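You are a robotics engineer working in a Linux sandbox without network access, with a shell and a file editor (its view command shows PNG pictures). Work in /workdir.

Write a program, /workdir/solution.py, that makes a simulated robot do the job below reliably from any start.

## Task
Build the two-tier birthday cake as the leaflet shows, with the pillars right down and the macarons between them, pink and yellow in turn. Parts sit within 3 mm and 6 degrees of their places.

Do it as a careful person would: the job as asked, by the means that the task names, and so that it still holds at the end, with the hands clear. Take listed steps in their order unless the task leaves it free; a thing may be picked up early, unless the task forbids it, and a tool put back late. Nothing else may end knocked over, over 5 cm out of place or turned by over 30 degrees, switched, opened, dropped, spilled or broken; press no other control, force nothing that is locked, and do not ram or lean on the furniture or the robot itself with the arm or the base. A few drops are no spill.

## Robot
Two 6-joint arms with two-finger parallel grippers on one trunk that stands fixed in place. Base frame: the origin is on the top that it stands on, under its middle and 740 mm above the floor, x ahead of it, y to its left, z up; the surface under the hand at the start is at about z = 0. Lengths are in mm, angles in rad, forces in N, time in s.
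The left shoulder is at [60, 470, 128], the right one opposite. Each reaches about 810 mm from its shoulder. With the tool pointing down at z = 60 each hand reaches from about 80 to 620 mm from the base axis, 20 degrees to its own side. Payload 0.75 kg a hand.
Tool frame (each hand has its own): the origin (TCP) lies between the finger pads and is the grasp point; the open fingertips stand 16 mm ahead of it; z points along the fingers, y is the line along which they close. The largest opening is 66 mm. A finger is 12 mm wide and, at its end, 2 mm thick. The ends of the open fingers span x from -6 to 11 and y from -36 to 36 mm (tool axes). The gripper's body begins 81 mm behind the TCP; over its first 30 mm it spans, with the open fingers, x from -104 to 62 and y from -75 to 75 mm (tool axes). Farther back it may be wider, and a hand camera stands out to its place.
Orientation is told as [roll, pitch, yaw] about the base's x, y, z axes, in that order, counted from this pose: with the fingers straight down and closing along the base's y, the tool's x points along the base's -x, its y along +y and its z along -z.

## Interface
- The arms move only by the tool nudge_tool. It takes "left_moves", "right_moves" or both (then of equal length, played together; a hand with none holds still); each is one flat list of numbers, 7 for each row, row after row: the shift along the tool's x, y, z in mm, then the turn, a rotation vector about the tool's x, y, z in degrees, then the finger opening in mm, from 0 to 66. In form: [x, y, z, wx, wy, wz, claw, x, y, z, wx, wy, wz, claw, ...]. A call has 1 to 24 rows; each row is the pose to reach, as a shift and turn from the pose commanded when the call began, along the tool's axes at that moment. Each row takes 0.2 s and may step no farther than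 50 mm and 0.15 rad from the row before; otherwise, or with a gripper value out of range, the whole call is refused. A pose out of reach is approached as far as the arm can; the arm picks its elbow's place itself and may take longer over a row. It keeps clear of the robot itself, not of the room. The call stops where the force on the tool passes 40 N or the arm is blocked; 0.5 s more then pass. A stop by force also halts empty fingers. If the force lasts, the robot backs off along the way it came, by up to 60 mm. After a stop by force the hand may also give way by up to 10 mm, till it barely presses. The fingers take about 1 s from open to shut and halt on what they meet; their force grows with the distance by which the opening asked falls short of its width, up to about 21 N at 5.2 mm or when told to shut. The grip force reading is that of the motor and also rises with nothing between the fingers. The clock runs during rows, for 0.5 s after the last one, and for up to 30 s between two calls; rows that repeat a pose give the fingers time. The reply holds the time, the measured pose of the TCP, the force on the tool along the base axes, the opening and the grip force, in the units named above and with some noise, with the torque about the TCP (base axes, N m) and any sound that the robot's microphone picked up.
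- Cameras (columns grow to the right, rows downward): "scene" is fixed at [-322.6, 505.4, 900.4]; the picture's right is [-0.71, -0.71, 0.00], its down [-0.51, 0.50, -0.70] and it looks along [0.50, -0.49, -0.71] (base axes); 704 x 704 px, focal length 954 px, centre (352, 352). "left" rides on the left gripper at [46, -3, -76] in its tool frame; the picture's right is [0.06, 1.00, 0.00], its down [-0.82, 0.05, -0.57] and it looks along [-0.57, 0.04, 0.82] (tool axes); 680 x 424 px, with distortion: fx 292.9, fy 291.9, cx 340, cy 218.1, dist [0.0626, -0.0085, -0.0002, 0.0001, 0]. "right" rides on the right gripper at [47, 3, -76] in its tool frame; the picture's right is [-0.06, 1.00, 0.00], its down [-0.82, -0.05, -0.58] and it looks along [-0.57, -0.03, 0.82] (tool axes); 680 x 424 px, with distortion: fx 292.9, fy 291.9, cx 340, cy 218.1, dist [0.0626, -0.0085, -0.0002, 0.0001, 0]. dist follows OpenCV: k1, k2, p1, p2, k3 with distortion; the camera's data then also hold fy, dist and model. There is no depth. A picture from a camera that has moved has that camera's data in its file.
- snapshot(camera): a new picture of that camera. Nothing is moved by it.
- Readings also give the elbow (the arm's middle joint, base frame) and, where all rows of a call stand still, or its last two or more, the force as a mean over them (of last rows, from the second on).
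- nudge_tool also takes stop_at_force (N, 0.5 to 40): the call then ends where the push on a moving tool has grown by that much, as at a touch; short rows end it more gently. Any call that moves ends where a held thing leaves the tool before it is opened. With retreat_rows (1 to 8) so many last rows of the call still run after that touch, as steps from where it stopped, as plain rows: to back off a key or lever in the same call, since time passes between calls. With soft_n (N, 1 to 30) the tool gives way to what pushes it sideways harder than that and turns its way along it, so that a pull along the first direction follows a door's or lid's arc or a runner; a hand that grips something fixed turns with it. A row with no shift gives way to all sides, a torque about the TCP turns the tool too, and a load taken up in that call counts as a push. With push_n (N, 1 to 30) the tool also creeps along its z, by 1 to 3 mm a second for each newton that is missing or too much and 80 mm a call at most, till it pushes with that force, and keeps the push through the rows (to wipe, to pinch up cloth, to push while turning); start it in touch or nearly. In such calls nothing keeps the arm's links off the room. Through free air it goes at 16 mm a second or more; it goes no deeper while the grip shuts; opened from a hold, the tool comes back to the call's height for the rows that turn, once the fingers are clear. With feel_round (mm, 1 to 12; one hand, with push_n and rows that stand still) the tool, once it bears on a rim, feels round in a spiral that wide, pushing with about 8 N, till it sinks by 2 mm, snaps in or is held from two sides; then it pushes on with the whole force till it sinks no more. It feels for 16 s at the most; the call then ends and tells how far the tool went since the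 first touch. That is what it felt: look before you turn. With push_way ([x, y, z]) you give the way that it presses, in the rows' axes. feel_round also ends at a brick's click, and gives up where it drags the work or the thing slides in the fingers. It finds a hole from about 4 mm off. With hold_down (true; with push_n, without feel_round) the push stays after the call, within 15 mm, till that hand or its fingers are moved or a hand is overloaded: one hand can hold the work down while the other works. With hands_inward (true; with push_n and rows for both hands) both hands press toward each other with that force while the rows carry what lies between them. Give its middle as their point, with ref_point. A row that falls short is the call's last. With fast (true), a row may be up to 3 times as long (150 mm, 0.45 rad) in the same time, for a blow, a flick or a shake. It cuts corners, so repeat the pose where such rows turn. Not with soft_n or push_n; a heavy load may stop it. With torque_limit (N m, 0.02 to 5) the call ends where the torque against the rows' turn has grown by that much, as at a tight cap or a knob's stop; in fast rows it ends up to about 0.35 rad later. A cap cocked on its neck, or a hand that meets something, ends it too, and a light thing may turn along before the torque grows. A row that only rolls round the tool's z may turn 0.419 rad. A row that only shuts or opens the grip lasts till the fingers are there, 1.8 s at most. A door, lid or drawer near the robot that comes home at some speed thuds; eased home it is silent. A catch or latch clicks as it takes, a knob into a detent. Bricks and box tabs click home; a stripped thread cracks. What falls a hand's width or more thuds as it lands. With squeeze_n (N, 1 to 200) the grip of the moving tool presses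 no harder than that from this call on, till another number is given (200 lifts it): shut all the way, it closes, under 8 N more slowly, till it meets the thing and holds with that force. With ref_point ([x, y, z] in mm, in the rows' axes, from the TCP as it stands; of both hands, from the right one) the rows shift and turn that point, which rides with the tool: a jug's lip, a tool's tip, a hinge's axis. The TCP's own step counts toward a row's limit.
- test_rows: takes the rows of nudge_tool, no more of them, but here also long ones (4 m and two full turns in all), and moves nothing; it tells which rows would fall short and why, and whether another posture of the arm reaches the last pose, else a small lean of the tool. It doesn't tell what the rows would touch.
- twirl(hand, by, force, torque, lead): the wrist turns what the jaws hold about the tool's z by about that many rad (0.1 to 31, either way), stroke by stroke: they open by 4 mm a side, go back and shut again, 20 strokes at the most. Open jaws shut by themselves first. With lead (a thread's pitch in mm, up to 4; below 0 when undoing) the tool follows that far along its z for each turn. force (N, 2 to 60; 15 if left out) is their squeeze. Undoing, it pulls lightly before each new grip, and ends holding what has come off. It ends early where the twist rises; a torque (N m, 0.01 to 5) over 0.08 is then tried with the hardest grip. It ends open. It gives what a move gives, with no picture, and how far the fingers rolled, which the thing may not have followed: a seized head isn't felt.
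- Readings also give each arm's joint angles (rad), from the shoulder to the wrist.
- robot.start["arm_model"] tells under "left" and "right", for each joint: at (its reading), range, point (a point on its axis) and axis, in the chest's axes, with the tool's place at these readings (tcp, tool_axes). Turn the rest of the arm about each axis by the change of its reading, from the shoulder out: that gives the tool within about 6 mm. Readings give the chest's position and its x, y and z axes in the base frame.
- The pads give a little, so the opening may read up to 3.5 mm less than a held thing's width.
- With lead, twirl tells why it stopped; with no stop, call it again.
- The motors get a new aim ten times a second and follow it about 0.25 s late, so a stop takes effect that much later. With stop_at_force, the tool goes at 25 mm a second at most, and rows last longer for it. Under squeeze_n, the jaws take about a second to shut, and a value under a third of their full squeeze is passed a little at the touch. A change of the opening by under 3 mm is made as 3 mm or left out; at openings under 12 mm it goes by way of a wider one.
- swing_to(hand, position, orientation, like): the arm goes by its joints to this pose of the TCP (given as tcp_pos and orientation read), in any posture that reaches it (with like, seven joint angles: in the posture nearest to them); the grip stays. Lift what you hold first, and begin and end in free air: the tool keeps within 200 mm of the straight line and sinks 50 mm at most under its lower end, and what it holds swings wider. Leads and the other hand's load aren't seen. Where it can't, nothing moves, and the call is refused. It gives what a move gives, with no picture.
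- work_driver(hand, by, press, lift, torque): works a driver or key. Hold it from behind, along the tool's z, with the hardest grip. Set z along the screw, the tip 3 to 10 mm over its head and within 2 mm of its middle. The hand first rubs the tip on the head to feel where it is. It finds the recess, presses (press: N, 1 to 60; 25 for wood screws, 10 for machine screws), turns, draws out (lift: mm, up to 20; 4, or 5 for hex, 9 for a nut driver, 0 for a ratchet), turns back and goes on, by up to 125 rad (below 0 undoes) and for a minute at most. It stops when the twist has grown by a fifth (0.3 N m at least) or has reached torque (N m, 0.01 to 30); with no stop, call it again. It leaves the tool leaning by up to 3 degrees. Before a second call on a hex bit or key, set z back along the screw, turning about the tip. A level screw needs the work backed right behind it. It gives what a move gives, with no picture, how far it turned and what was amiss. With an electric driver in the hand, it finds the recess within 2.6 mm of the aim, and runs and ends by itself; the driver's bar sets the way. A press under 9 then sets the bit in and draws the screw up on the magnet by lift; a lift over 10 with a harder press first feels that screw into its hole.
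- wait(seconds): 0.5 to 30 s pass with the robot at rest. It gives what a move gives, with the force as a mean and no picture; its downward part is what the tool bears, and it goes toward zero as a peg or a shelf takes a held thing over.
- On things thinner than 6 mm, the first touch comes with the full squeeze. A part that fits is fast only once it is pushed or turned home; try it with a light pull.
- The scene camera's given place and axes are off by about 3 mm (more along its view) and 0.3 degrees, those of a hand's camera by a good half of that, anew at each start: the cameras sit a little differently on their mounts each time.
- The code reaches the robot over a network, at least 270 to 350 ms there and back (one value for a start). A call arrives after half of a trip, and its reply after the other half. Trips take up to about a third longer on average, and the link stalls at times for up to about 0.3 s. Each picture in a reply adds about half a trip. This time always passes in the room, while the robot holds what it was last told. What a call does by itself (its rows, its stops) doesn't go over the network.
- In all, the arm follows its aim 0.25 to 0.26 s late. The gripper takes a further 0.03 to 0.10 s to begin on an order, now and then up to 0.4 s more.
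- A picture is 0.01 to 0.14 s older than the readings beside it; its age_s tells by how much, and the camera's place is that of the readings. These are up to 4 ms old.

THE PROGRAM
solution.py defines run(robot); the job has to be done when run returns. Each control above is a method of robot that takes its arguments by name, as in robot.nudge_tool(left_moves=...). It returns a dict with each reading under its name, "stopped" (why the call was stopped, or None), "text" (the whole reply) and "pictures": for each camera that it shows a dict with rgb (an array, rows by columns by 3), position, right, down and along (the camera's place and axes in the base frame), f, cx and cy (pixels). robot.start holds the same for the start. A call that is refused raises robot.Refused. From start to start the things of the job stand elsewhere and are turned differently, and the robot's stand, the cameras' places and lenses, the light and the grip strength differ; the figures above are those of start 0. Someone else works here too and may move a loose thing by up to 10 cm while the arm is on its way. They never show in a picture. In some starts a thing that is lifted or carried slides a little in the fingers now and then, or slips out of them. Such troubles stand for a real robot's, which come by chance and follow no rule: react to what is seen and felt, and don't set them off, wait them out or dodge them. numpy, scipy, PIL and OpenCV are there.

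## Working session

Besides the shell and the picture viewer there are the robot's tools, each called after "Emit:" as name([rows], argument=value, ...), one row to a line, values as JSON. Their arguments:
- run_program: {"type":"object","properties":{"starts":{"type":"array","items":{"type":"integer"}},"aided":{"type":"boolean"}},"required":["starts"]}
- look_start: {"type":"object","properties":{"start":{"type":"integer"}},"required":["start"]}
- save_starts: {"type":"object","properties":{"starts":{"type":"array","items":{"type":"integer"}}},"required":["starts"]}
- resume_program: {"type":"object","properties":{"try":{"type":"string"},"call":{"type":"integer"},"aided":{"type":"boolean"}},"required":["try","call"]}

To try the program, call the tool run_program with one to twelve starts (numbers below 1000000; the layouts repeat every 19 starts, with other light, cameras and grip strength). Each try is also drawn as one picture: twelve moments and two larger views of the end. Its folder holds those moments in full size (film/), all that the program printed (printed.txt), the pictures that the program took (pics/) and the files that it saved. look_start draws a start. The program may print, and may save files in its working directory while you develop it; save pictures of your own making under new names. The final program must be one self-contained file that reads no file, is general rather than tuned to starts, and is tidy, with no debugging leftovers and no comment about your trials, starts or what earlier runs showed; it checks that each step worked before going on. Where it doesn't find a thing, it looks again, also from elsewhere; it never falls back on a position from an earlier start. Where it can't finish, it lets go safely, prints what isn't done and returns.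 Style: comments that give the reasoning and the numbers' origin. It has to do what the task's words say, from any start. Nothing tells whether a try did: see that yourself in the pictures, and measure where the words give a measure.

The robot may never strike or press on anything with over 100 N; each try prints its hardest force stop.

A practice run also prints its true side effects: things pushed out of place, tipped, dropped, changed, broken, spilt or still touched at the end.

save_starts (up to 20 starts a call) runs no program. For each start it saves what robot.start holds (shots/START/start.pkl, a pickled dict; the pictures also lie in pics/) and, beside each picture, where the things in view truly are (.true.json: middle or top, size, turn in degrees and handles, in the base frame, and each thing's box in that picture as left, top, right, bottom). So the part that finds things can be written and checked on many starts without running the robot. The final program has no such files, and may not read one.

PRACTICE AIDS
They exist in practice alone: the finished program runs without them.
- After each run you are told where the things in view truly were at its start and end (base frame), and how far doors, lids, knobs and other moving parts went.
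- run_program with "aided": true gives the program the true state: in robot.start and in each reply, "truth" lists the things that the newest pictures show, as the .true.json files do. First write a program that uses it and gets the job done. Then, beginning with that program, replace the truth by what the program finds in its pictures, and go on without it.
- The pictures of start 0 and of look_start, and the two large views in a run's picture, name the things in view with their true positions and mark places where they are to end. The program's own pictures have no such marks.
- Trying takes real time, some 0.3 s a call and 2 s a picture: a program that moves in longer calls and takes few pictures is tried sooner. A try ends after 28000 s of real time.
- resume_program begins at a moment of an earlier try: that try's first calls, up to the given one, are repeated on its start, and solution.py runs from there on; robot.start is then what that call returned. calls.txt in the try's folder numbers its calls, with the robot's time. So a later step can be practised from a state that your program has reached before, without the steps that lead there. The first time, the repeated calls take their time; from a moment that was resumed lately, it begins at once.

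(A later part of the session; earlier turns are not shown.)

```bash
cd /workdir; cat src/40_things.py src/50_moves.py
```

```text
# ------------------------------------------------------------------------------------------------
# The things. Their sizes are measured on the parts; their places on the leaflet's "from above".
# ------------------------------------------------------------------------------------------------

CAKE_TOP = 70.0
PILLAR_HOLES = np.array([[40.0, 40, CAKE_TOP], [-40, 40, CAKE_TOP], [-40, -40, CAKE_TOP], [40, -40, CAKE_TOP]])
MACARON_RING = 72.0
MACARON_HEIGHT = 21.0
RISER_TOP = 50.0
PLATE_RADIUS, RIM, RIM_TOP, TIER_TOP = 72.0, 3.5, 15.5, 46.0      # the tier's frame is on the plate's underside
STAR_HOLE = np.array([0.0, 0, TIER_TOP])
CANDLE_HOLES = np.array([STAR_HOLE + 30 * heading(k * np.pi / 2) for k in range(4)])


def drum(radius, low, high):
    return slab(0, 0, low, high, radius)


def slab(half_x, half_y, low, high, rounding=0.0, seat=np.eye(4)):
    """A solid to keep clear of: its pose, and the half sides, rounding and half height of a prism."""
    return seat @ pose([0, 0, (low + high) / 2]), (half_x, half_y, rounding, (high - low) / 2)


def cuboid(half_x, half_y, low, high):
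    return np.array(list(itertools.product((-half_x, half_x), (-half_y, half_y), (low, high))), float)


class Shape:
    """What a kind of thing looks like (pieces), what it is sought by (marks) and what room it takes (solids).

    Its whereabouts, if it has any, are a place and how far from that it can be.
    """

    def __init__(self, name, pieces, solids, **measures):
        self.name, self.pieces, self.solids = name, pieces, solids
        self.marks, self.whereabouts = pieces, None
        vars(self).update(measures)


def star_points():
    """The five points of the star, whose middle is 95.3 mm up the stick; they stand 20.7 mm out."""
    corners = ((20.7, 0), (10.5, np.pi / 5), (10.5, -np.pi / 5), (0.1, np.pi))
    return [("gold", np.array([(radius * np.sin(way + offset), side, 95.3 + radius * np.cos(way + offset))
                               for side in (-3.3, 3.3) for radius, offset in corners]))
            for way in np.arange(5) * 2 * np.pi / 5]


CAKE = Shape("large cake",
             [("blue", turned([(11, 95.5), (64, 95.5), (68.3, 93.8), (CAKE_TOP, 89.5)], 72))]
             + [("sponge", ring(7.5, CAKE_TOP, 24, hole)) for hole in PILLAR_HOLES],
             [drum(96, 0, CAKE_TOP), drum(118, 0, 12)], spin=90)
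RISER = Shape("riser", [], [drum(39, 0, RISER_TOP)])

# Of the parts: each is the same again after a turn of `spin` degrees about its z. It goes `spike`
# deep into its seat, and is `width` thick where it is gripped.
TIER = Shape("top tier",
             [("white", turned([(0, PLATE_RADIUS), (RIM_TOP, PLATE_RADIUS)], 48)),
              ("white", turned([(RIM_TOP, 46.6), (42, 46.6), (TIER_TOP, 42.6)], 36)),
              ("floor", ring(PLATE_RADIUS - RIM, RIM_TOP, 48))]
             + [("sponge", ring(4.6, TIER_TOP, 16, hole)) for hole in (*CANDLE_HOLES, STAR_HOLE)]
             + [("gold", turned([(4.2, 5), (5.7, 3)], 16, hole)) for hole in PILLAR_HOLES],
             [drum(46.6, 0, TIER_TOP), drum(PLATE_RADIUS, -8, RIM_TOP)],
             spin=90, spike=8.0, width=RIM_TOP, long=TIER_TOP)
TIER.marks = TIER.pieces[1:2] + TIER.pieces[3:]       # the plate's floor is as grey as the work top
MACARONS = {colour: Shape(colour + " macaron",
                          [(colour, turned([(0, 14), (5.3, 17.8), (15.7, 17.8), (19.3, 15.6), (MACARON_HEIGHT, 11)], 24))],
                          [drum(18, 0, MACARON_HEIGHT)], spin=15, spike=0.0, width=35.6, long=MACARON_HEIGHT)
            for colour in ("pink", "yellow")}

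# A rod's frame is at its tip, z along it; it may be gripped at the heights `holds`. Lying down, its
# axis is at the heights `lying` at both ends.
PILLAR = Shape("pillar",
               [("white", turned([(58, 7.9), (107, 7.9), (110, 5.3)], 20)),
                ("white", turned([(0, 3.4), (6, 6.15), (58, 6.15)], 20))],
               [drum(8, 58, 110), drum(6.1, 0, 58)],
               spin=15, spike=58.0, width=16.0, long=110.0, holds=(78.0, 92.0), lying=(8.0, 8.0))
CANDLE = Shape("candle",
               [("red", turned([(32, 4.6), (70.3, 4.6), (75.3, 1.2)], 16)), ("white", turned([(22, 7.1), (32, 7.1)], 16)),
                ("white", turned([(-0.6, 1), (5, 2.9), (22, 2.9)], 12))],
               [drum(4.5, 31, 81), drum(7, 22, 32), drum(2.8, 0, 22)],
               spin=15, spike=22.0, width=9.0, long=81.0, holds=(43.0, 55.0, 67.0), lying=(8.8, 3.9))
STAR = Shape("star",
             [("gold", turned([(0, 1), (5, 2.8), (22, 2.8)], 12)), ("gold", turned([(22, 7), (33, 7)], 16)),
              ("gold", turned([(33, 3.4), (85, 3.4)], 12))] + star_points(),
             [slab(20, 4, 96, 106), slab(13, 4, 78, 116), drum(3.4, 33, 85), drum(7, 22, 33), drum(2.8, 0, 22)],
             spin=180, spike=22.0, width=7.0, long=116.0, holds=(46.0, 55.0, 64.0, 98.0), lying=(8.0, 3.8))
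RODS = (PILLAR, CANDLE, STAR)

# The rods stand 4 mm above the work top, in the `slots` along their block.
PILLAR_BLOCK = Shape("pillar block", [("wood", cuboid(90, 25, 0, 36))], [slab(90, 25, 0, 36)],
                     spin=180, rod=PILLAR, slots=(-67.5, -22.5, 22.5, 67.5))
CANDLE_BLOCK = Shape("candle block", [("wood", cuboid(100, 25, 0, 26))], [slab(100, 25, 0, 26)],
                     spin=180, rod=CANDLE, slots=(-80.0, -40.0, 40.0, 80.0))
BLOCKS = (CANDLE_BLOCK, PILLAR_BLOCK)
ROD_FOOT = 4.0

# The leaflet's frame is at the middle of its lower edge, x into it; its face leans back.
LEAFLET_FACE = pose((0, 0, 0), turn([0, np.radians(25), 0]))
LEAFLET = Shape("leaflet", [("white", apply(LEAFLET_FACE, cuboid(0.5, 210, 0, 297)))],
                [slab(50, 210, -50, 297, seat=LEAFLET_FACE @ pose([50, 0, 0]))],
                marks=[("white", cuboid(12, 210, 0, 8) + [12, 0, 0])], whereabouts=([520, 0, 0], 300), spin=360)

# What is fixed: the robot's feet, its trunk, which leans back from its foot, and the kitchen's left
# wall, which may stand as near as just behind the left foot, where a folded arm's elbow would go.
FIXTURES = Shape("fixtures", [], [slab(0, 0, 0, 85, 105, pose([60, side * 470, 0])) for side in (-1, 1)]
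                 + [drum(55, 0, 50), slab(0, 0, 0, 800, 24, pose((0, 0, 0), turn([0, -0.2, 0]))),
                    slab(900, 100, 0, 1000, seat=pose([0, 700, 0]))])

# A finger's sections: z, from and to in x, and from and to in y counted from half the opening.
FINGER = np.array([[16.6, -1.15, 8.55, -0.3, 1.7], [-19.4, -15.9, 15.8, 4.0, 17.2]])
FINGER_ROOT = np.array([[-19.4, -15.9, 15.8, 4.0, 17.2], [-40, -24.5, 24.5, 6.5, 29], [-68, -24.5, 28, 8, 30]])
FINGER_ROOM = np.array([[16.6, -2, 9, 0, 2], [0, -8.5, 15, 0, 9.5], [-20, -16, 25, 1, 17.5], [-40, -24, 34, 3, 27],
                        [-80, -22, 26, 5, 28]])
PAD = np.array([3.6, 0.0, 9.0])      # the middle of the fingers' solid ends, where they hold best

# The rest of a hand as balls (x, y, z, radius): its rail, its two cameras and its body.
HAND_BALLS = np.array([(x, y, -90, 18) for x in (-7, 10) for y in np.linspace(-60, 60, 8)]
                      + [(50, 0, -84, 15), (-80, -12, -116, 36), (-80, 12, -116, 36), (-45, 0, -140, 26)]
                      + [(0, 0, z, 36) for z in (-130, -165, -200)], float)


def finger_corners(sections, opening, side):
    return np.array([(x, side * (opening / 2 + y), section[0])
                     for section in sections for x in section[1:3] for y in section[3:5]])


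def finger_balls():
    """Balls of 1 mm on the skin of one shut finger, closer together near its end."""
    balls = []
    for z in (16, 12, 8, 4, 0, -5, -10, -16, -23, -31, -40, -50, -62, -75):
        low_x, high_x, low_y, high_y = (np.interp(-z, -FINGER_ROOM[:, 0], column) for column in FINGER_ROOM.T[1:])
        apart = 4.5 if z > -12 else 8.0
        xs = np.linspace(low_x + 1, high_x - 1, int((high_x - low_x) / apart) + 2)
        ys = np.linspace(low_y + 1, high_y - 1, int((high_y - low_y) / apart) + 2)
        balls += [(x, y, z, 1.0) for x in xs for y in ys if x in (xs[0], xs[-1]) or y in (ys[0], ys[-1])]
    return np.array(balls)


FINGER_BALLS = finger_balls()


def hand_balls(opening):
    finger = FINGER_BALLS + [0, opening / 2, 0, 0]
    return np.vstack([finger, finger * [1, -1, 1, 1], HAND_BALLS])


def arm_bodies(arm, own):
    """The corners of convex bodies that make up the arm, or in its own pictures just the fingers."""
    tool, points, _ = arm.truly(arm.angles)
    bodies = [apply(tool, finger_corners(sections, arm.gap, side))
              for sections in (FINGER, FINGER_ROOT) for side in (-1, 1)]
    if not own:
        cube = cuboid(1, 1, -1, 1)
        bodies += [apply(tool, ball[:3] + cube * ball[3]) for ball in HAND_BALLS]
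        bodies += [np.vstack([points[j] + 35 * cube, points[k] + 35 * cube]) for j, k in ((1, 2), (2, 4))]
    return bodies


def thing_balls(shape):
    """A carried thing as balls, in its own frame."""
    balls = []
    for seat, (half_x, half_y, rounding, half_height) in shape.solids:
        radius = min(rounding + half_y, 10)
        heights = np.linspace(-1, 1, int(half_height / radius) + 2) * max(half_height - radius, 0)
        spots = ring(rounding - radius, 0, 24) if rounding > radius else np.outer([-1, 0, 1], [max(half_x - radius, 0), 0, 0])
        balls += [(*apply(seat, spot + UP * height), radius) for spot in np.unique(spots, axis=0) for height in heights]
    return np.array(balls)


def moved(frame, balls):
    return np.c_[apply(frame, balls[:, :3]), balls[:, 3]]


def apart(one, other):
    """The clearance between two sets of balls."""
    return (cdist(one[:, :3], other[:, :3]) - one[:, 3:] - other[:, 3]).min()


def arm_balls(arm, angles, opening, load=None):
    """The whole arm as balls in the base frame; `load` is balls that ride with the tool."""
    tool, points, _ = arm.calibrated(angles)
    links = np.vstack([np.linspace(points[1], points[2], 8)[4:], np.linspace(points[2], points[4], 8)[1:]])
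    hand = hand_balls(opening) if load is None else np.vstack([hand_balls(opening), load])
    return np.vstack([moved(tool, hand), np.c_[links, np.full(len(links), 36.0)]])


class Room:
    """The work top, these things and some loose balls, to measure clearance against."""

    def __init__(self, things, balls=None):
        solids = [(thing.drawn() @ seat, sizes) for thing in things for seat, sizes in thing.shape.solids]
        self.backs = np.linalg.inv([frame for frame, _ in solids])
        self.sizes = np.array([sizes for _, sizes in solids])
        self.owners = [thing for thing in things for _ in thing.shape.solids]
        self.balls = balls

    def distances(self, points, solids=slice(None)):
        """From each of these solids to each point; below zero the point is in it."""
        backs = self.backs[solids]
        local = np.abs(points @ backs[:, :3, :3].transpose(0, 2, 1) + backs[:, None, :3, 3])
        half_x, half_y, rounding, half_height = self.sizes[solids].T[..., None]
        across = outside(local[..., 0] - half_x, local[..., 1] - half_y) - rounding
        return outside(across, local[..., 2] - half_height)

    def gaps(self, balls):
        """For each ball, the free way to the nearest thing, or to the work top."""
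        gaps = np.minimum(self.distances(balls[:, :3]).min(axis=0), balls[:, 2])
        if self.balls is not None:
            gaps = np.minimum(gaps, (cdist(balls[:, :3], self.balls[:, :3]) - self.balls[:, 3]).min(axis=1))
        return gaps - balls[:, 3]

    def gap(self, balls):
        return self.gaps(balls).min()

    def in_sight(self, eye, points, owner=None):
        """Which points an eye sees, by walking along each line of sight as far as is surely free."""
        lengths = np.linalg.norm(eye - points, axis=1)
        ways, seen = np.full(len(points), 0.5), np.ones(len(points), bool)
        # A thing's outline grazes its own solids. Only the first of them hides it, when entered by 2 mm.
        slack = np.array([99.0 * (thing is owner) for thing in self.owners])[:, None]
        slack[slack.argmax()] = min(slack.max(), 2.0)
        for _ in range(22):
            free = (self.distances(points + (eye - points) * np.minimum(ways / lengths, 1)[:, None]) + slack).min(axis=0)
            seen &= free > -0.8
            ways += np.maximum(free, 2.5)
        return seen


def outside(a, b):
    """The signed distance from the quarter plane where both are below zero."""
    return np.hypot(np.maximum(a, 0), np.maximum(b, 0)) + np.minimum(np.maximum(a, b), 0)


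# ------------------------------------------------------------------------------------------------
# Getting about and looking, among the things that are known
# ------------------------------------------------------------------------------------------------

TRAVEL_GAP = 22.0         # fast moves cut corners by up to a centimetre
SIGHT_PIXEL = (340, 125)  # a spot of a hand's picture that the open fingers leave a wide field around


class Trouble(Exception):
    """A step did not work out; the message says how."""


def aimed(arm, target, distance, yaw, lean, pixel=SIGHT_PIXEL):
    """The tool's pose from which its camera has the target at this distance and pixel."""
    axes = tool_axes(yaw, lean)
    ray = unit([(pixel[0] - 340) / 292, (pixel[1] - 218) / 292, 1])
    return pose(target - axes @ apply(arm.camera, ray * distance), axes)


def backed(tool, way):
    return tool @ pose([0, 0, -way])


def lifts(arm, angles):
    """A posture, and ever higher ones: straight up from it, or raised by the shoulder."""
    higher = [posture for rise in (60, 140, 260) for posture in (
        arm.solve(shifted(arm.truly(angles)[0], UP * rise), angles), angles - np.eye(6)[1] * rise / 450)]
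    return [angles] + [posture for posture in higher if arm.at_ease(posture, 0.0)]


def coarse(balls):
    """Fewer and larger balls that still hold a hand's fingers."""
    fine = balls[:, 3] < 2
    return np.vstack([balls[fine][::7] + [0, 0, 0, 5], balls[~fine]])


def behind(eye, targets, balls):
    """Which targets are hidden by balls, these being taken a little larger to close the gaps between them."""
    ways = targets - eye
    parts = np.clip((balls[:, :3] - eye) @ ways.T / np.sum(ways ** 2, axis=1), 0, 1)
    return (np.linalg.norm(eye + parts[..., None] * ways - balls[:, None, :3], axis=2) < balls[:, 3:] + 2.5).any(axis=0)


class Scene(Body):
    """The arms among the things."""

    def __init__(self, robot):
        super().__init__(robot)
        self.things = [Thing(FIXTURES, np.eye(4))]

    def room(self, without=(), balls=None):
        """What stands about; what a hand holds counts as part of that arm."""
        return Room([thing for thing in self.things if thing not in without and thing.holder not in self.arms], balls)

    def balls(self, arm, angles=None):
        load = moved(arm.held.local, thing_balls(arm.held.shape)) if arm.held else None
        return arm_balls(arm, arm.angles if angles is None else angles, max(arm.gap, arm.opening), load)

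    def rest_posture(self, arm):
        """High on the arm's own side, out of the other's way."""
        side = np.sign(arm.shoulder[1])
        return arm.posture(pose([265, side * 385, 290], tool_axes(-side * 0.4, 0.15)))

    def way_out(self, arm, angles, room):
        """Postures along up to three straight lines that lead from a tight spot into the open.

        They go up or back along the fingers, and sideways only where that gains nothing.
        """
        way, gap = [angles], room.gap(self.balls(arm, angles))
        least = min(gap, 6) - 1.5
        aside = [(unit(heading(k * np.pi / 4) + UP * slope), 0.6) for slope in (0.6, 0) for k in range(8)]
        for _ in range(3):
            tool, found = arm.truly(way[-1])[0], (0.3, (way, gap))
            for direction, worth in [(UP, 1), (unit(UP - tool[:3, 2]), 1), (-tool[:3, 2], 1)] + aside:
                longer, free = way, gap
                for distance in range(12, 140, 12):
                    if least < free < TRAVEL_GAP + 3 and found[0] < (TRAVEL_GAP + 3 - gap) * worth - distance / 150:
                        goal = shifted(tool, direction * distance)
                        longer = longer + [arm.solve(goal, longer[-1])]
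                        at_ease = span(arm.truly(longer[-1])[0], goal) < 1 and arm.at_ease(longer[-1], 0.0)
                        free = room.gap(self.balls(arm, longer[-1])) if at_ease else least
                        gain = min(free, TRAVEL_GAP + 3) - gap
                        found = best([found, (gain * worth - distance / 150, (longer, free))])
            if found[1][0] is way:
                break
            way, gap = found[1]
        return way

    def route(self, arm, goal, room):
        """Legs that lead to the goal clear of the room: slowly out, across, and slowly in.

        The way across is straight in the joints, or rises at its ends.
        """
        leaving, arriving = self.way_out(arm, arm.angles, room), self.way_out(arm, goal, room)[::-1]
        start, end = leaving[-1], arriving[0]
        gaps = [room.gap(self.balls(arm, angles)) for angles in (start, end)]
        ups, downs = lifts(arm, start), lifts(arm, end)
        pairs = sorted(itertools.product(range(len(ups)), range(len(downs))), key=sum)
        for detour, (first, last) in itertools.product(([], [self.rest_posture(arm)]), pairs):
            way = [start, ups[first], *detour, downs[last], end]
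            postures = arm.paced(way, 16.0)
            # Near both ends the way cannot be freer than the ends themselves are.
            steps = np.arange(len(postures))
            needs = np.minimum(TRAVEL_GAP - 2.5, np.minimum(0.7 * gaps[0] + steps, 0.7 * gaps[1] + steps[::-1]) - 1)
            if all(room.gap(self.balls(arm, postures[k])) >= needs[k] for k in np.argsort(steps % 4, kind="stable")):
                return [leg for leg in ((leaving, 15.0), (way, 40.0), (arriving, 12.0)) if len(leg[0]) > 1]
        return None

    def travel(self, arm, goal, priority=True):
        """Takes an arm to a pose or a posture. With priority it sends the other to rest if that is in the way."""
        arm.bias = np.zeros(6)
        if goal.ndim == 2:
            tool, seed = goal, arm.posture(goal)
            goal = arm.solve(tool, self.rest_posture(arm) if seed is None else seed)
            if span(arm.truly(goal)[0], tool) > 3 or not arm.at_ease(goal, 0.0):
                raise Trouble(f"the {arm.side} arm does not reach there")
        other, there = self.other(arm), self.balls(arm, goal)
        for _ in range(2):
            room = self.room(balls=coarse(self.balls(other)))
            legs = self.route(arm, goal, room) if room.gap(there) > min(self.room().gap(there) - 1, 12) else None
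            if legs is not None or not priority:
                break
            self.rest(other, priority=False)
        if legs is None or arm.keeps_level:
            raise Trouble(f"the {arm.side} arm has no free way")
        if not self.follow(arm, legs):
            raise Trouble(f"the {arm.side} arm was held up on its way")

    def try_travel(self, arm, goal, priority=True):
        try:
            self.travel(arm, goal, priority)
        except Trouble as trouble:
            dbg('   (no travel)', trouble)
            return False
        return True

    def rest(self, arm, priority=True):
        if np.abs(arm.angles - self.rest_posture(arm)).max() > 0.1 and not arm.keeps_level:
            self.travel(arm, self.rest_posture(arm), priority)

    def post(self, arm, targets, liking, distances, busy=()):
        """Takes an arm to where it sees most of the targets, as well liked by `liking(line of sight)` as can be.

        `busy` is the postures that the other arm will take meanwhile; the first is the one for the
        pictures. Returns whether there was such a place.
        """
        targets, other = np.atleast_2d(targets), self.other(arm)
        taken = [arm_balls(other, angles, max(other.gap, other.opening)) for angles in (*busy, other.angles)]
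        room, middle, choices = self.room(balls=coarse(np.vstack(taken)) if busy else None), targets.mean(axis=0), []
        for distance, yaw, lean in itertools.product(distances, np.radians(range(-180, 180, 15)), np.arange(7) * 0.2):
            tool = aimed(arm, middle, distance, yaw, lean)
            angles, eye = arm.posture(tool), apply(tool, arm.camera[:3, 3])
            seen = 0 if angles is None else np.mean(room.in_sight(eye, targets) & ~behind(eye, targets, taken[0]))
            if seen > 0.3:
                effort = 0.15 * np.abs(angles - arm.angles).max() + 0.004 * distance + 0.2 * abs(angles[3])
                choices.append((effort - 3 * min(seen, 0.8) - liking(unit(middle - eye)), angles))
        posts = (angles for _, angles in sorted(choices, key=lambda choice: choice[0])
                 if room.gap(self.balls(arm, angles)) > TRAVEL_GAP + 6)
        return any(self.try_travel(arm, angles, not busy) for angles in itertools.islice(posts, 0, 12, 3))

    def match(self, views, things, reaches, also=()):
        """Fits things to views, leaving out what is hidden, and the holes that have a rod in them."""
        for thing in things:
            rods = [other.local[:2, 3] for other in self.things if other.holder is thing and other.local[2, 3] < 30]
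            thing.pieces = [(kind, corners) for kind, corners in thing.shape.pieces
                            if kind != "sponge" or all(length(corners.mean(axis=0)[:2] - rod) > 6 for rod in rods)]
        return fit(views, things, reaches, also, Room(list(dict.fromkeys(self.things + things))))

    def measure(self, views, things, reaches=(12, 7, 4, 2)):
        """Fits things to views from where the arms are. These keep what the views tell about them."""
        tally = self.match(views, things, reaches)
        for view in views:
            view.arm.bias = view.error.value.copy()
        return tally
```

```bash
cd /workdir; cat src/55_grips.py src/60_find.py
```

```text
# ------------------------------------------------------------------------------------------------
# Choosing how to hold a part. A grip is the tool's pose in the part's frame.
# ------------------------------------------------------------------------------------------------

HOVER = 14.0          # a part stays this far over its seat's rim while its pose is measured
STAND_OFF = 45.0      # the fingers come in, and go out, along their own line for this way
LOOK_OFF = 100.0      # from this far back they pass over anything that may have been put there
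PLAY = 10.0           # how much wider than a part the fingers open next to other things
RIM_IN_HAND = np.array([PAD[0], 0, -2.4])      # 19 mm deep: the upper finger ends 4.6 mm from the cake
OPEN_FOR_PLATE, OFF_THE_PLATE = 27.0, 26.0
ENOUGH_GAP = 10.0     # more clearance than this earns a grip nothing more


def pinch(point, axes):
    return pose(point - axes @ PAD, axes)


def rod_grips(shape):
    """Where the fingers meet nothing but the stretch of the rod that they hold."""
    room = Room([Thing(shape, pose(1000 * UP))])
    grips = [pinch(UP * height, tool_axes(np.radians(spin), np.radians(lean)))
             for height in shape.holds for spin in ((0, 90, 81, 99, 72, 108) if shape is STAR else (0,))
             for lean in (-90, -75, -60, -45, 0, 15, 30, 45, 58, 67, 75, 82, 90, 105)]
    return [grip for grip in grips if room.gap(moved(shifted(grip, 1000 * UP), hand_balls(shape.width + 4))) > 1.2]


def lowest_finger(tool):
    return min(apply(tool, finger_corners(FINGER_ROOM[:1], 20, side))[:, 2].min() for side in (-1, 1))


def macaron_grips():
    """The fingers' ends at the lower shell, 5 mm up, so that they stay off the cake."""
    grips = [pinch(UP * 12, tool_axes(0, np.radians(lean))) for lean in (-20, 0, 15, 30, 42)]
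    return [backed(grip, (5 - lowest_finger(grip)) / -grip[2, 2]) for grip in grips]


def plate_grips():
    """From the side, between two sockets: one finger under the plate, the other on its rim.

    The tier is soft. Pinching the upright rim would bear its weight on a lever of a few mm and crush
    it; this way the lever is the depth of the grip, and the fingers press with about 7 N.
    """
    grips = []
    for way, roll in itertools.product(np.radians((0, -15, 15)), (1, -1)):
        ahead = heading(way)
        axes = np.transpose([roll * np.cross(UP, ahead), roll * UP, ahead])
        grips.append(pose(UP * RIM_TOP / 2 - ahead * (PLATE_RADIUS - RIM / 2) - axes @ RIM_IN_HAND, axes))
    return grips


def lifting(level):
    """The tool's poses that take the plate off its ring, for the level pose that would hold it there.

    Held level, the hand's rail would be in the work top. So it starts dipped, and comes level as it
    rises; the rim rolls 2 mm deeper into the fingers meanwhile. The fingers shut 1.5 mm above the
    rim's middle, so that the lower one meets the plate first and the upper one cannot tip it.
    """
    rim, across = apply(level, RIM_IN_HAND), np.cross(UP, level[:3, 2])
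    tools = []
    for rise, dip in ((0, 20), (6, 17), (12, 13), (18, 9), (26, 5), (40, 0)):
        axes = turn(across * np.radians(dip)) @ level[:3, :3]
        tools.append(pose(rim + UP * (rise + 1.5) - axes @ (RIM_IN_HAND + [0, 0, 1.75]), axes))
    return tools


def level_way(start, goal):
    """Corners that lead up, across and down."""
    height = max(start[2, 3], goal[2, 3]) + 12
    return [shifted(tool, UP * (height - tool[2, 3])) for tool in (start, goal)] + [goal]


def grips_of(shape):
    return rod_grips(shape) if shape in RODS else plate_grips() if shape is TIER else macaron_grips()


def spun(shape, frame):
    """The frames in which the part is the same as in this one."""
    return [frame @ pose(axes=about_z(spin)) for spin in np.radians(range(0, 360, shape.spin))]


def nearest(frames, frame):
    return max(frames, key=lambda other: np.trace(other[:3, :3].T @ frame[:3, :3]))


def is_lying(frame):
    return frame[2, 2] < 0.5


def firmness(shape, grip):
    """A part is steered best when it is held low, and seen by the hand's camera at a small lean."""
    lean = np.arctan2(-grip[2, 0], -grip[2, 2])
    if shape in RODS:
        return -1.5 * abs(lean - 0.5) - 0.02 * (apply(grip, PAD)[2] - shape.spike)
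    return -2 * abs(lean - 0.1)


def ease(arm, room, stations):
    """How well an arm fits at (tool pose, opening) stations: their least clearance, less its strain."""
    postures = []
    for tool, _ in stations:
        postures.append(arm.posture(tool))
        if postures[-1] is None or np.abs(postures[-1] - postures[-2:][0]).max() > 1.0:
            return -np.inf
    gap = ENOUGH_GAP
    for angles, (_, opening) in zip(postures, stations):
        gap = min(gap, room.gap(arm_balls(arm, angles, opening)))
        if gap < 1.0:
            return -np.inf
    # Small moves come out coarse near the straight wrist, and with the wrist rolled far round.
    first = postures[0]
    return gap - 6 * max(0.0, 0.7 - min(angles[4] for angles in postures)) - 0.5 * abs(first[3]) - 0.2 * abs(first[5])


def taking(thing, grip):
    """The tool's pose for a grip, drawn back where the fingers would go into what the part lies on."""
    tool, level = thing.frame() @ grip, CAKE_TOP * (getattr(thing.holder, "shape", None) is CAKE)
    return backed(tool, max(0.0, level + 0.5 - lowest_finger(tool)) / max(-tool[2, 2], 0.3))


def raised(tool):
    """Fingers that are meant to come near to what a part lies on are judged higher up."""
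    return shifted(tool, 7 * UP)


def best_pick(arm, room, thing, grip):
    """The ease and the tool's pose of the best way round to take a part with this grip."""
    shape, choices = thing.shape, []
    for frame in spun(shape, np.eye(4)):
        tool, wide = taking(thing, frame @ grip), shape.width + PLAY
        stations = [(backed(tool, STAND_OFF), wide), (backed(tool, LOOK_OFF), wide)]
        if is_lying(thing.frame()):
            if abs(tool[2, 1]) < 0.34 and tool[2, 2] < -0.6:
                choices.append((ease(arm, room, [(raised(tool), wide)] + stations) + 4 * tool[2, 2] ** 2 - 8 * abs(tool[2, 1]) - 4, tool))
        else:
            stations = [(tool if shape.spike else raised(tool), wide), (shifted(tool, UP * (shape.spike + 20)), shape.width)] + stations
            choices.append((ease(arm, room, stations), tool))
    return best(choices)


def best_setting(arm, room, shape, seat, grip):
    """The ease and the part's pose of the best way round to set it down with this grip."""
    choices = []
    for frame in spun(shape, seat):
        tool, rise, wide = frame @ grip, shape.spike + HOVER, shape.width + PLAY
        stations = [(tool if shape.spike else raised(tool), wide), (shifted(tool, UP * rise), shape.width + 2),
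                    (backed(tool, STAND_OFF), wide), (shifted(tool, UP * (rise + 7) / 2), shape.width + 2)]
        choices.append((ease(arm, room, stations), frame))
    return best(choices)


def best_carrying(arm, room, frame, seat):
    """The ease and the grip with which an arm best takes the tier from this pose to its seat."""
    choices = []
    for grip in plate_grips():
        for start in spun(TIER, frame):
            lift, end = lifting(start @ grip), nearest(spun(TIER, seat), start) @ grip
            high, over, _ = level_way(lift[-1], shifted(end, UP * (TIER.spike + HOVER)))
            tools = [backed(lift[0], LOOK_OFF), lift[0], lift[-1], *(between(high, over, k / 4) for k in range(5)),
                     end, backed(end, OFF_THE_PLATE)]
            score = ease(arm, room, [(tool, OPEN_FOR_PLATE) for tool in tools]) - 4 * abs(grip[1, 2])
            choices.append((score, inverse(frame) @ start @ grip))
    return best(choices)


# ------------------------------------------------------------------------------------------------
# Finding things. The pictures are cast onto levels above the work top: a thing shows where its
# colour, from all sides, fills its footprint and not the surroundings. Its outline then confirms it.
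# ------------------------------------------------------------------------------------------------

CELL = 3.0
CELLS = np.stack(np.meshgrid(np.arange(-90, 780, CELL), np.arange(-660, 661, CELL), [0.0], indexing="ij"), -1)[:, :, 0]
SURROUND = 12.0


def chart(views, kind, height):
    """How much each cell of a level looks like a kind of thing, on average over the views that show it."""
    total, count = 0, 0
    for view in views:
        pixels = view.project(CELLS + UP * height)
        seen = view.shows(pixels)
        total, count = total + seen * likeness(kind, view.sample(pixels)), count + seen
    return (total / np.maximum(count, 1.5)).astype(np.float32)


def stencil(bodies):
    """Weights around the origin: together one on the bodies' footprint, and minus one around it."""
    middle = int((max(np.abs(corners[:, :2]).max() for corners in bodies) + 2 * SURROUND) / CELL)
    inside = np.zeros((2 * middle + 1,) * 2, np.uint8)
    for corners in bodies:
        cv2.fillConvexPoly(inside, cv2.convexHull(np.int32((corners[:, 1::-1] / CELL + middle) * 16)), 1, shift=4)
    away = cv2.distanceTransform(1 - inside, cv2.DIST_L2, 3) * CELL
    around = (away > CELL) & (away <= CELL + SURROUND)
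    return np.float32(inside / inside.sum() - around / around.sum())


def candidates(views, pieces, spin, near=None):
    """The poses on the work top in which these pieces show best, the best first.

    The pieces are the same again after `spin` degrees; `near` is a place and how far from it to look.
    """
    groups = {}
    for kind, corners in pieces:
        groups.setdefault(kind, []).append(corners)
    charts = {kind: chart(views, kind, np.vstack(bodies)[:, 2].mean()) for kind, bodies in groups.items()}
    yaws = np.radians(np.arange(-spin / 2, spin / 2, 7.5))
    scores = np.array([sum(cv2.filter2D(charts[kind], -1, stencil([corners @ about_z(yaw).T for corners in bodies]),
                                        borderType=cv2.BORDER_REPLICATE) for kind, bodies in groups.items()) for yaw in yaws])
    score, poses = scores.max(axis=0) / len(groups), []
    if near:
        score[np.linalg.norm((CELLS - near[0])[..., :2], axis=2) > near[1]] = 0
    top = score.max()
    while len(poses) < 6 and score.max() > max(0.05, 0.4 * top):
        cell = np.unravel_index(score.argmax(), score.shape)
        poses.append(pose(CELLS[cell], about_z(yaws[scores[:, cell[0], cell[1]].argmax()])))
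        dbg('   cand', CELLS[cell][:2], round(float(np.degrees(bearing(poses[-1][:3, 0])))), '%.2f' % score[cell])
        score[np.linalg.norm(CELLS - CELLS[cell], axis=2) < 20] = 0
    return poses


# A hand's outlooks on its own side: x, y, yaw (degrees) and lean. They are above anything that may
# stand on the work top, and each spot of it lies in at least three of the ten pictures.
OUTLOOKS = ((100, 250, 0, 0.0), (300, 220, -15, 0.05), (330, 150, -165, 0.05), (250, 230, -90, 0.1), (260, 460, -90, 0.1))
OUTLOOK_HEIGHT = 315.0
# Of a thing's outline some 80 % is found where it truly is, and under a third where it is not.
BORNE_OUT, SURELY = 0.42, 0.72
NOWHERE = pose([5000, 0, 0])


def on_top(thing, shift, spin=0.0):
    """Doubts where a thing stands, but not how high or how upright."""
    return thing.doubt([shift, shift, 0, 0, 0, spin])


def resting(shape):
    """The pose in which a loose thing rests on a level, over the origin."""
    if shape in RODS:
        tip, end = shape.lying
        return pose([-shape.long / 2, 0, tip], turn([0, np.pi / 2 + (tip - end) / shape.long, 0]) @ about_z(np.pi / 2))
    return pose(UP * RISER_TOP * (shape is TIER))


class Finder(Scene):
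    """Keeps the stock of things. Those that are known to be somewhere are in `things` too."""

    def __init__(self, robot):
        super().__init__(robot)
        self.cake, self.tier, self.riser = (Thing(shape, NOWHERE) for shape in (CAKE, TIER, RISER))
        self.stock = [self.cake, Thing(LEAFLET, NOWHERE), self.tier]
        for shape in BLOCKS:
            block = Thing(shape, NOWHERE)
            self.stock += [block] + [Thing(shape.rod, NOWHERE @ pose([slot, 0, ROD_FOOT]), block) for slot in shape.slots]
        self.stock += [Thing(shape, NOWHERE) for shape in (STAR, *MACARONS.values(), *MACARONS.values())]
        self.surveys = 0

    def riders(self, base):
        return [thing for thing in self.stock if thing.holder is base]

    def survey(self):
        """Pictures of the whole work top; each survey takes them from somewhat other places."""
        views = []
        shift, twist = 30 * heading(2.4 * self.surveys) * min(self.surveys, 1), 15 * np.sin(2.0 * self.surveys)
        self.surveys += 1
        for arm in self.arms:
            side = np.sign(arm.shoulder[1])
            for x, y, yaw, lean in OUTLOOKS:
                axes = tool_axes(side * np.radians(yaw + twist), lean)
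                if self.try_travel(arm, pose(shift + [x, side * y, OUTLOOK_HEIGHT], axes)):
                    views.append(self.look(arm))
            self.rest(arm)
        return views

    def test(self, views, thing, shift, reaches):
        """Fits a thing and what rides on it, whatever earlier tests did to the views. Returns how well they agree."""
        group = [thing] + [rider for rider in self.riders(thing) if rider in self.things or thing not in self.things]
        for view in views:
            view.error.value[:] = 0
        on_top(thing, shift, 0.01 * shift * (thing.shape.spin > 15 or is_lying(thing.frame())))
        tally = self.match(views, group, reaches)
        # What is known and hidden is taken to be still there.
        scores = [agreement(tally, member, BORNE_OUT * (member in self.things)) for member in group]
        dbg('      test', thing.shape.name, thing.place, '%.0f' % np.degrees(bearing(thing.frame()[:3, 0])), np.round(scores, 2))
        return (scores[0] + np.mean(scores)) / 2

    def sightings(self, views, thing):
        """Where a thing may be: on the work top, or a small part on the large cake. Poses and holders."""
        shape, rest = thing.shape, resting(thing.shape)
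        marks = shape.marks + [(rod.pieces[0][0], apply(rod.local, rod.pieces[0][1]))
                               for rod in self.riders(thing) if shape in BLOCKS]
        places = [(None, rest, shape.whereabouts)]
        if shape in RODS or shape in MACARONS.values():
            places.append((self.cake, shifted(rest, UP * CAKE_TOP), (self.cake.place, 96)))
        for base, rest, near in places:
            others = [other for other in self.things if other is not base and thing not in other.holders]
            pieces = [(kind, apply(rest, corners)) for kind, corners in marks]
            for frame in candidates([view.without(others) for view in views], pieces, 360 if shape in RODS else shape.spin, near):
                yield frame @ rest, base

    def take_stock(self, views):
        """Checks that each thing is where it was, and seeks it if that is in doubt."""
        for thing in self.stock:
            if thing.holder is not None and thing.holder not in self.things:
                continue        # it is in a hand, or will be found with its holder
            found, before = NONE, thing.frame()
            if thing in self.things or thing.holder:
                # A part in its seat is far more likely there than anywhere else, and was measured better from near.
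                score = self.test(views, thing, 3, (8, 4, 2)) + 0.25 * (thing.holder is not None)
                found = (score, (before if thing.holder else thing.frame(), thing.holder))
            self.things = [other for other in self.things if other is not thing]
            squash = thing.error.value[6]
            for frame, base in self.sightings(views, thing) if found[0] < SURELY else ():
                thing.put(frame, base)
                score = self.test(views, thing, 8, (16, 8, 4, 2))
                # Of the turns that look alike, it keeps the one nearest to what it had.
                found = best([found, (score, (nearest(spun(thing.shape, thing.frame()), before), base))])
                if found[0] >= SURELY:
                    break
            if found[0] > BORNE_OUT:
                thing.put(*found[1], squash)
                self.things.append(thing)
            else:
                dbg('   LOST', thing.shape.name, found[0])
                thing.put(NOWHERE)
        if self.tier in self.things and self.tier.holder is None:
            self.riser.put(shifted(self.tier.frame(), -UP * RISER_TOP))
            self.things = list(dict.fromkeys(self.things + [self.riser]))

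    def learn_fingers(self, view):
        """The fingers' ends are in each picture; they tell how the camera sits against them."""
        arm, view = view.arm, view.without([])
        view.blocked[:] = 0
        ends = Shape("fingers", [("black", finger_corners(FINGER, view.gap, side)) for side in (-1, 1)], [])
        fingers = Thing(ends, arm.tool, arm).doubt([0.3, 0.05, 0.3, 0, 0, 0], arm.tool[:3, :3])
        fit([view], [fingers], (10, 6, 3, 2), [arm.calibration])

    def balance(self, arm, views):
        """Most of what a survey sees in front of the robot is the grey work top."""
        cells = CELLS[50:190:4, 90:350:4]
        colours = [view.sample(view.project(cells), np.float32(view.raw))[view.shows(view.project(cells))] for view in views]
        arm.gain = 128 / np.median(np.vstack(colours), axis=0)
        for view in views:
            view.balance(arm.gain)

    def circle(self, target, slants, distances):
        """Views of a point by both arms, at these (swing, tilt) from each shoulder's way to it and from above."""
        views = []
        for arm, (swing, tilt) in itertools.product(self.arms, slants):
            self.rest(self.other(arm))
            wanted = heading(bearing(target - arm.shoulder) + swing) * np.sin(tilt) - UP * np.cos(tilt)
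            if self.post(arm, target, lambda sight: 12 * sight @ wanted, distances):
                views.append(self.look(arm))
        return views

    def get_bearings(self):
        """Finds the things, and with them how far the arms truly are from their readings.

        At first the pictures are off by centimetres, and only the large blue cake cannot be mistaken.
        """
        views = self.survey()
        for arm in self.arms:
            own = [view for view in views if view.arm is arm]
            if not own:
                raise Trouble(f"the {arm.side} hand cannot look around")
            arm.calibration = Unknown(USUAL_CALIBRATION, CALIBRATION_SPREAD)
            self.balance(arm, own)
            self.learn_fingers(own[0])
        calibrations = [arm.calibration for arm in self.arms]
        beliefs = [calibration.cov for calibration in calibrations]
        glaze = Shape("glaze", CAKE.pieces[:1], [])
        blue = [on_top(Thing(glaze, frame), 20) for frame in candidates(views, glaze.pieces, 7)[:1]]
        if not blue or agreement(fit(views, blue, (36, 24, 14, 8, 5, 3), calibrations), *blue) < BORNE_OUT:
            raise Trouble("the large cake is not to be seen")
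        self.take_stock(views)
        if self.cake not in self.things:
            raise Trouble("the large cake is not to be seen")
        slants = (0, 0.8), (-1.2, 0.6), (1.2, 0.6), (0, 0.3), (0.6, 0.5), (-0.6, 1.0)
        views += self.circle(self.cake.place + UP * (CAKE_TOP + 5), slants, (230, 280))
        for calibration, cov in zip(calibrations, beliefs):
            calibration.cov = cov
        things = [thing for thing in self.things if thing.pieces and thing.shape is not LEAFLET]
        for thing in things:
            on_top(thing, *((0.5,) if thing.holder else (10, 0.1 * (thing.shape.spin > 15))))
        self.match(views, things, (16, 10, 6, 4, 2), calibrations)
        dbg('bearings', record(self, views, things), np.sqrt(np.mean([v.error.value ** 2 for v in views], 0)) * [1, 1, 1, 57, 57, 57])
        self.take_stock(views)
```

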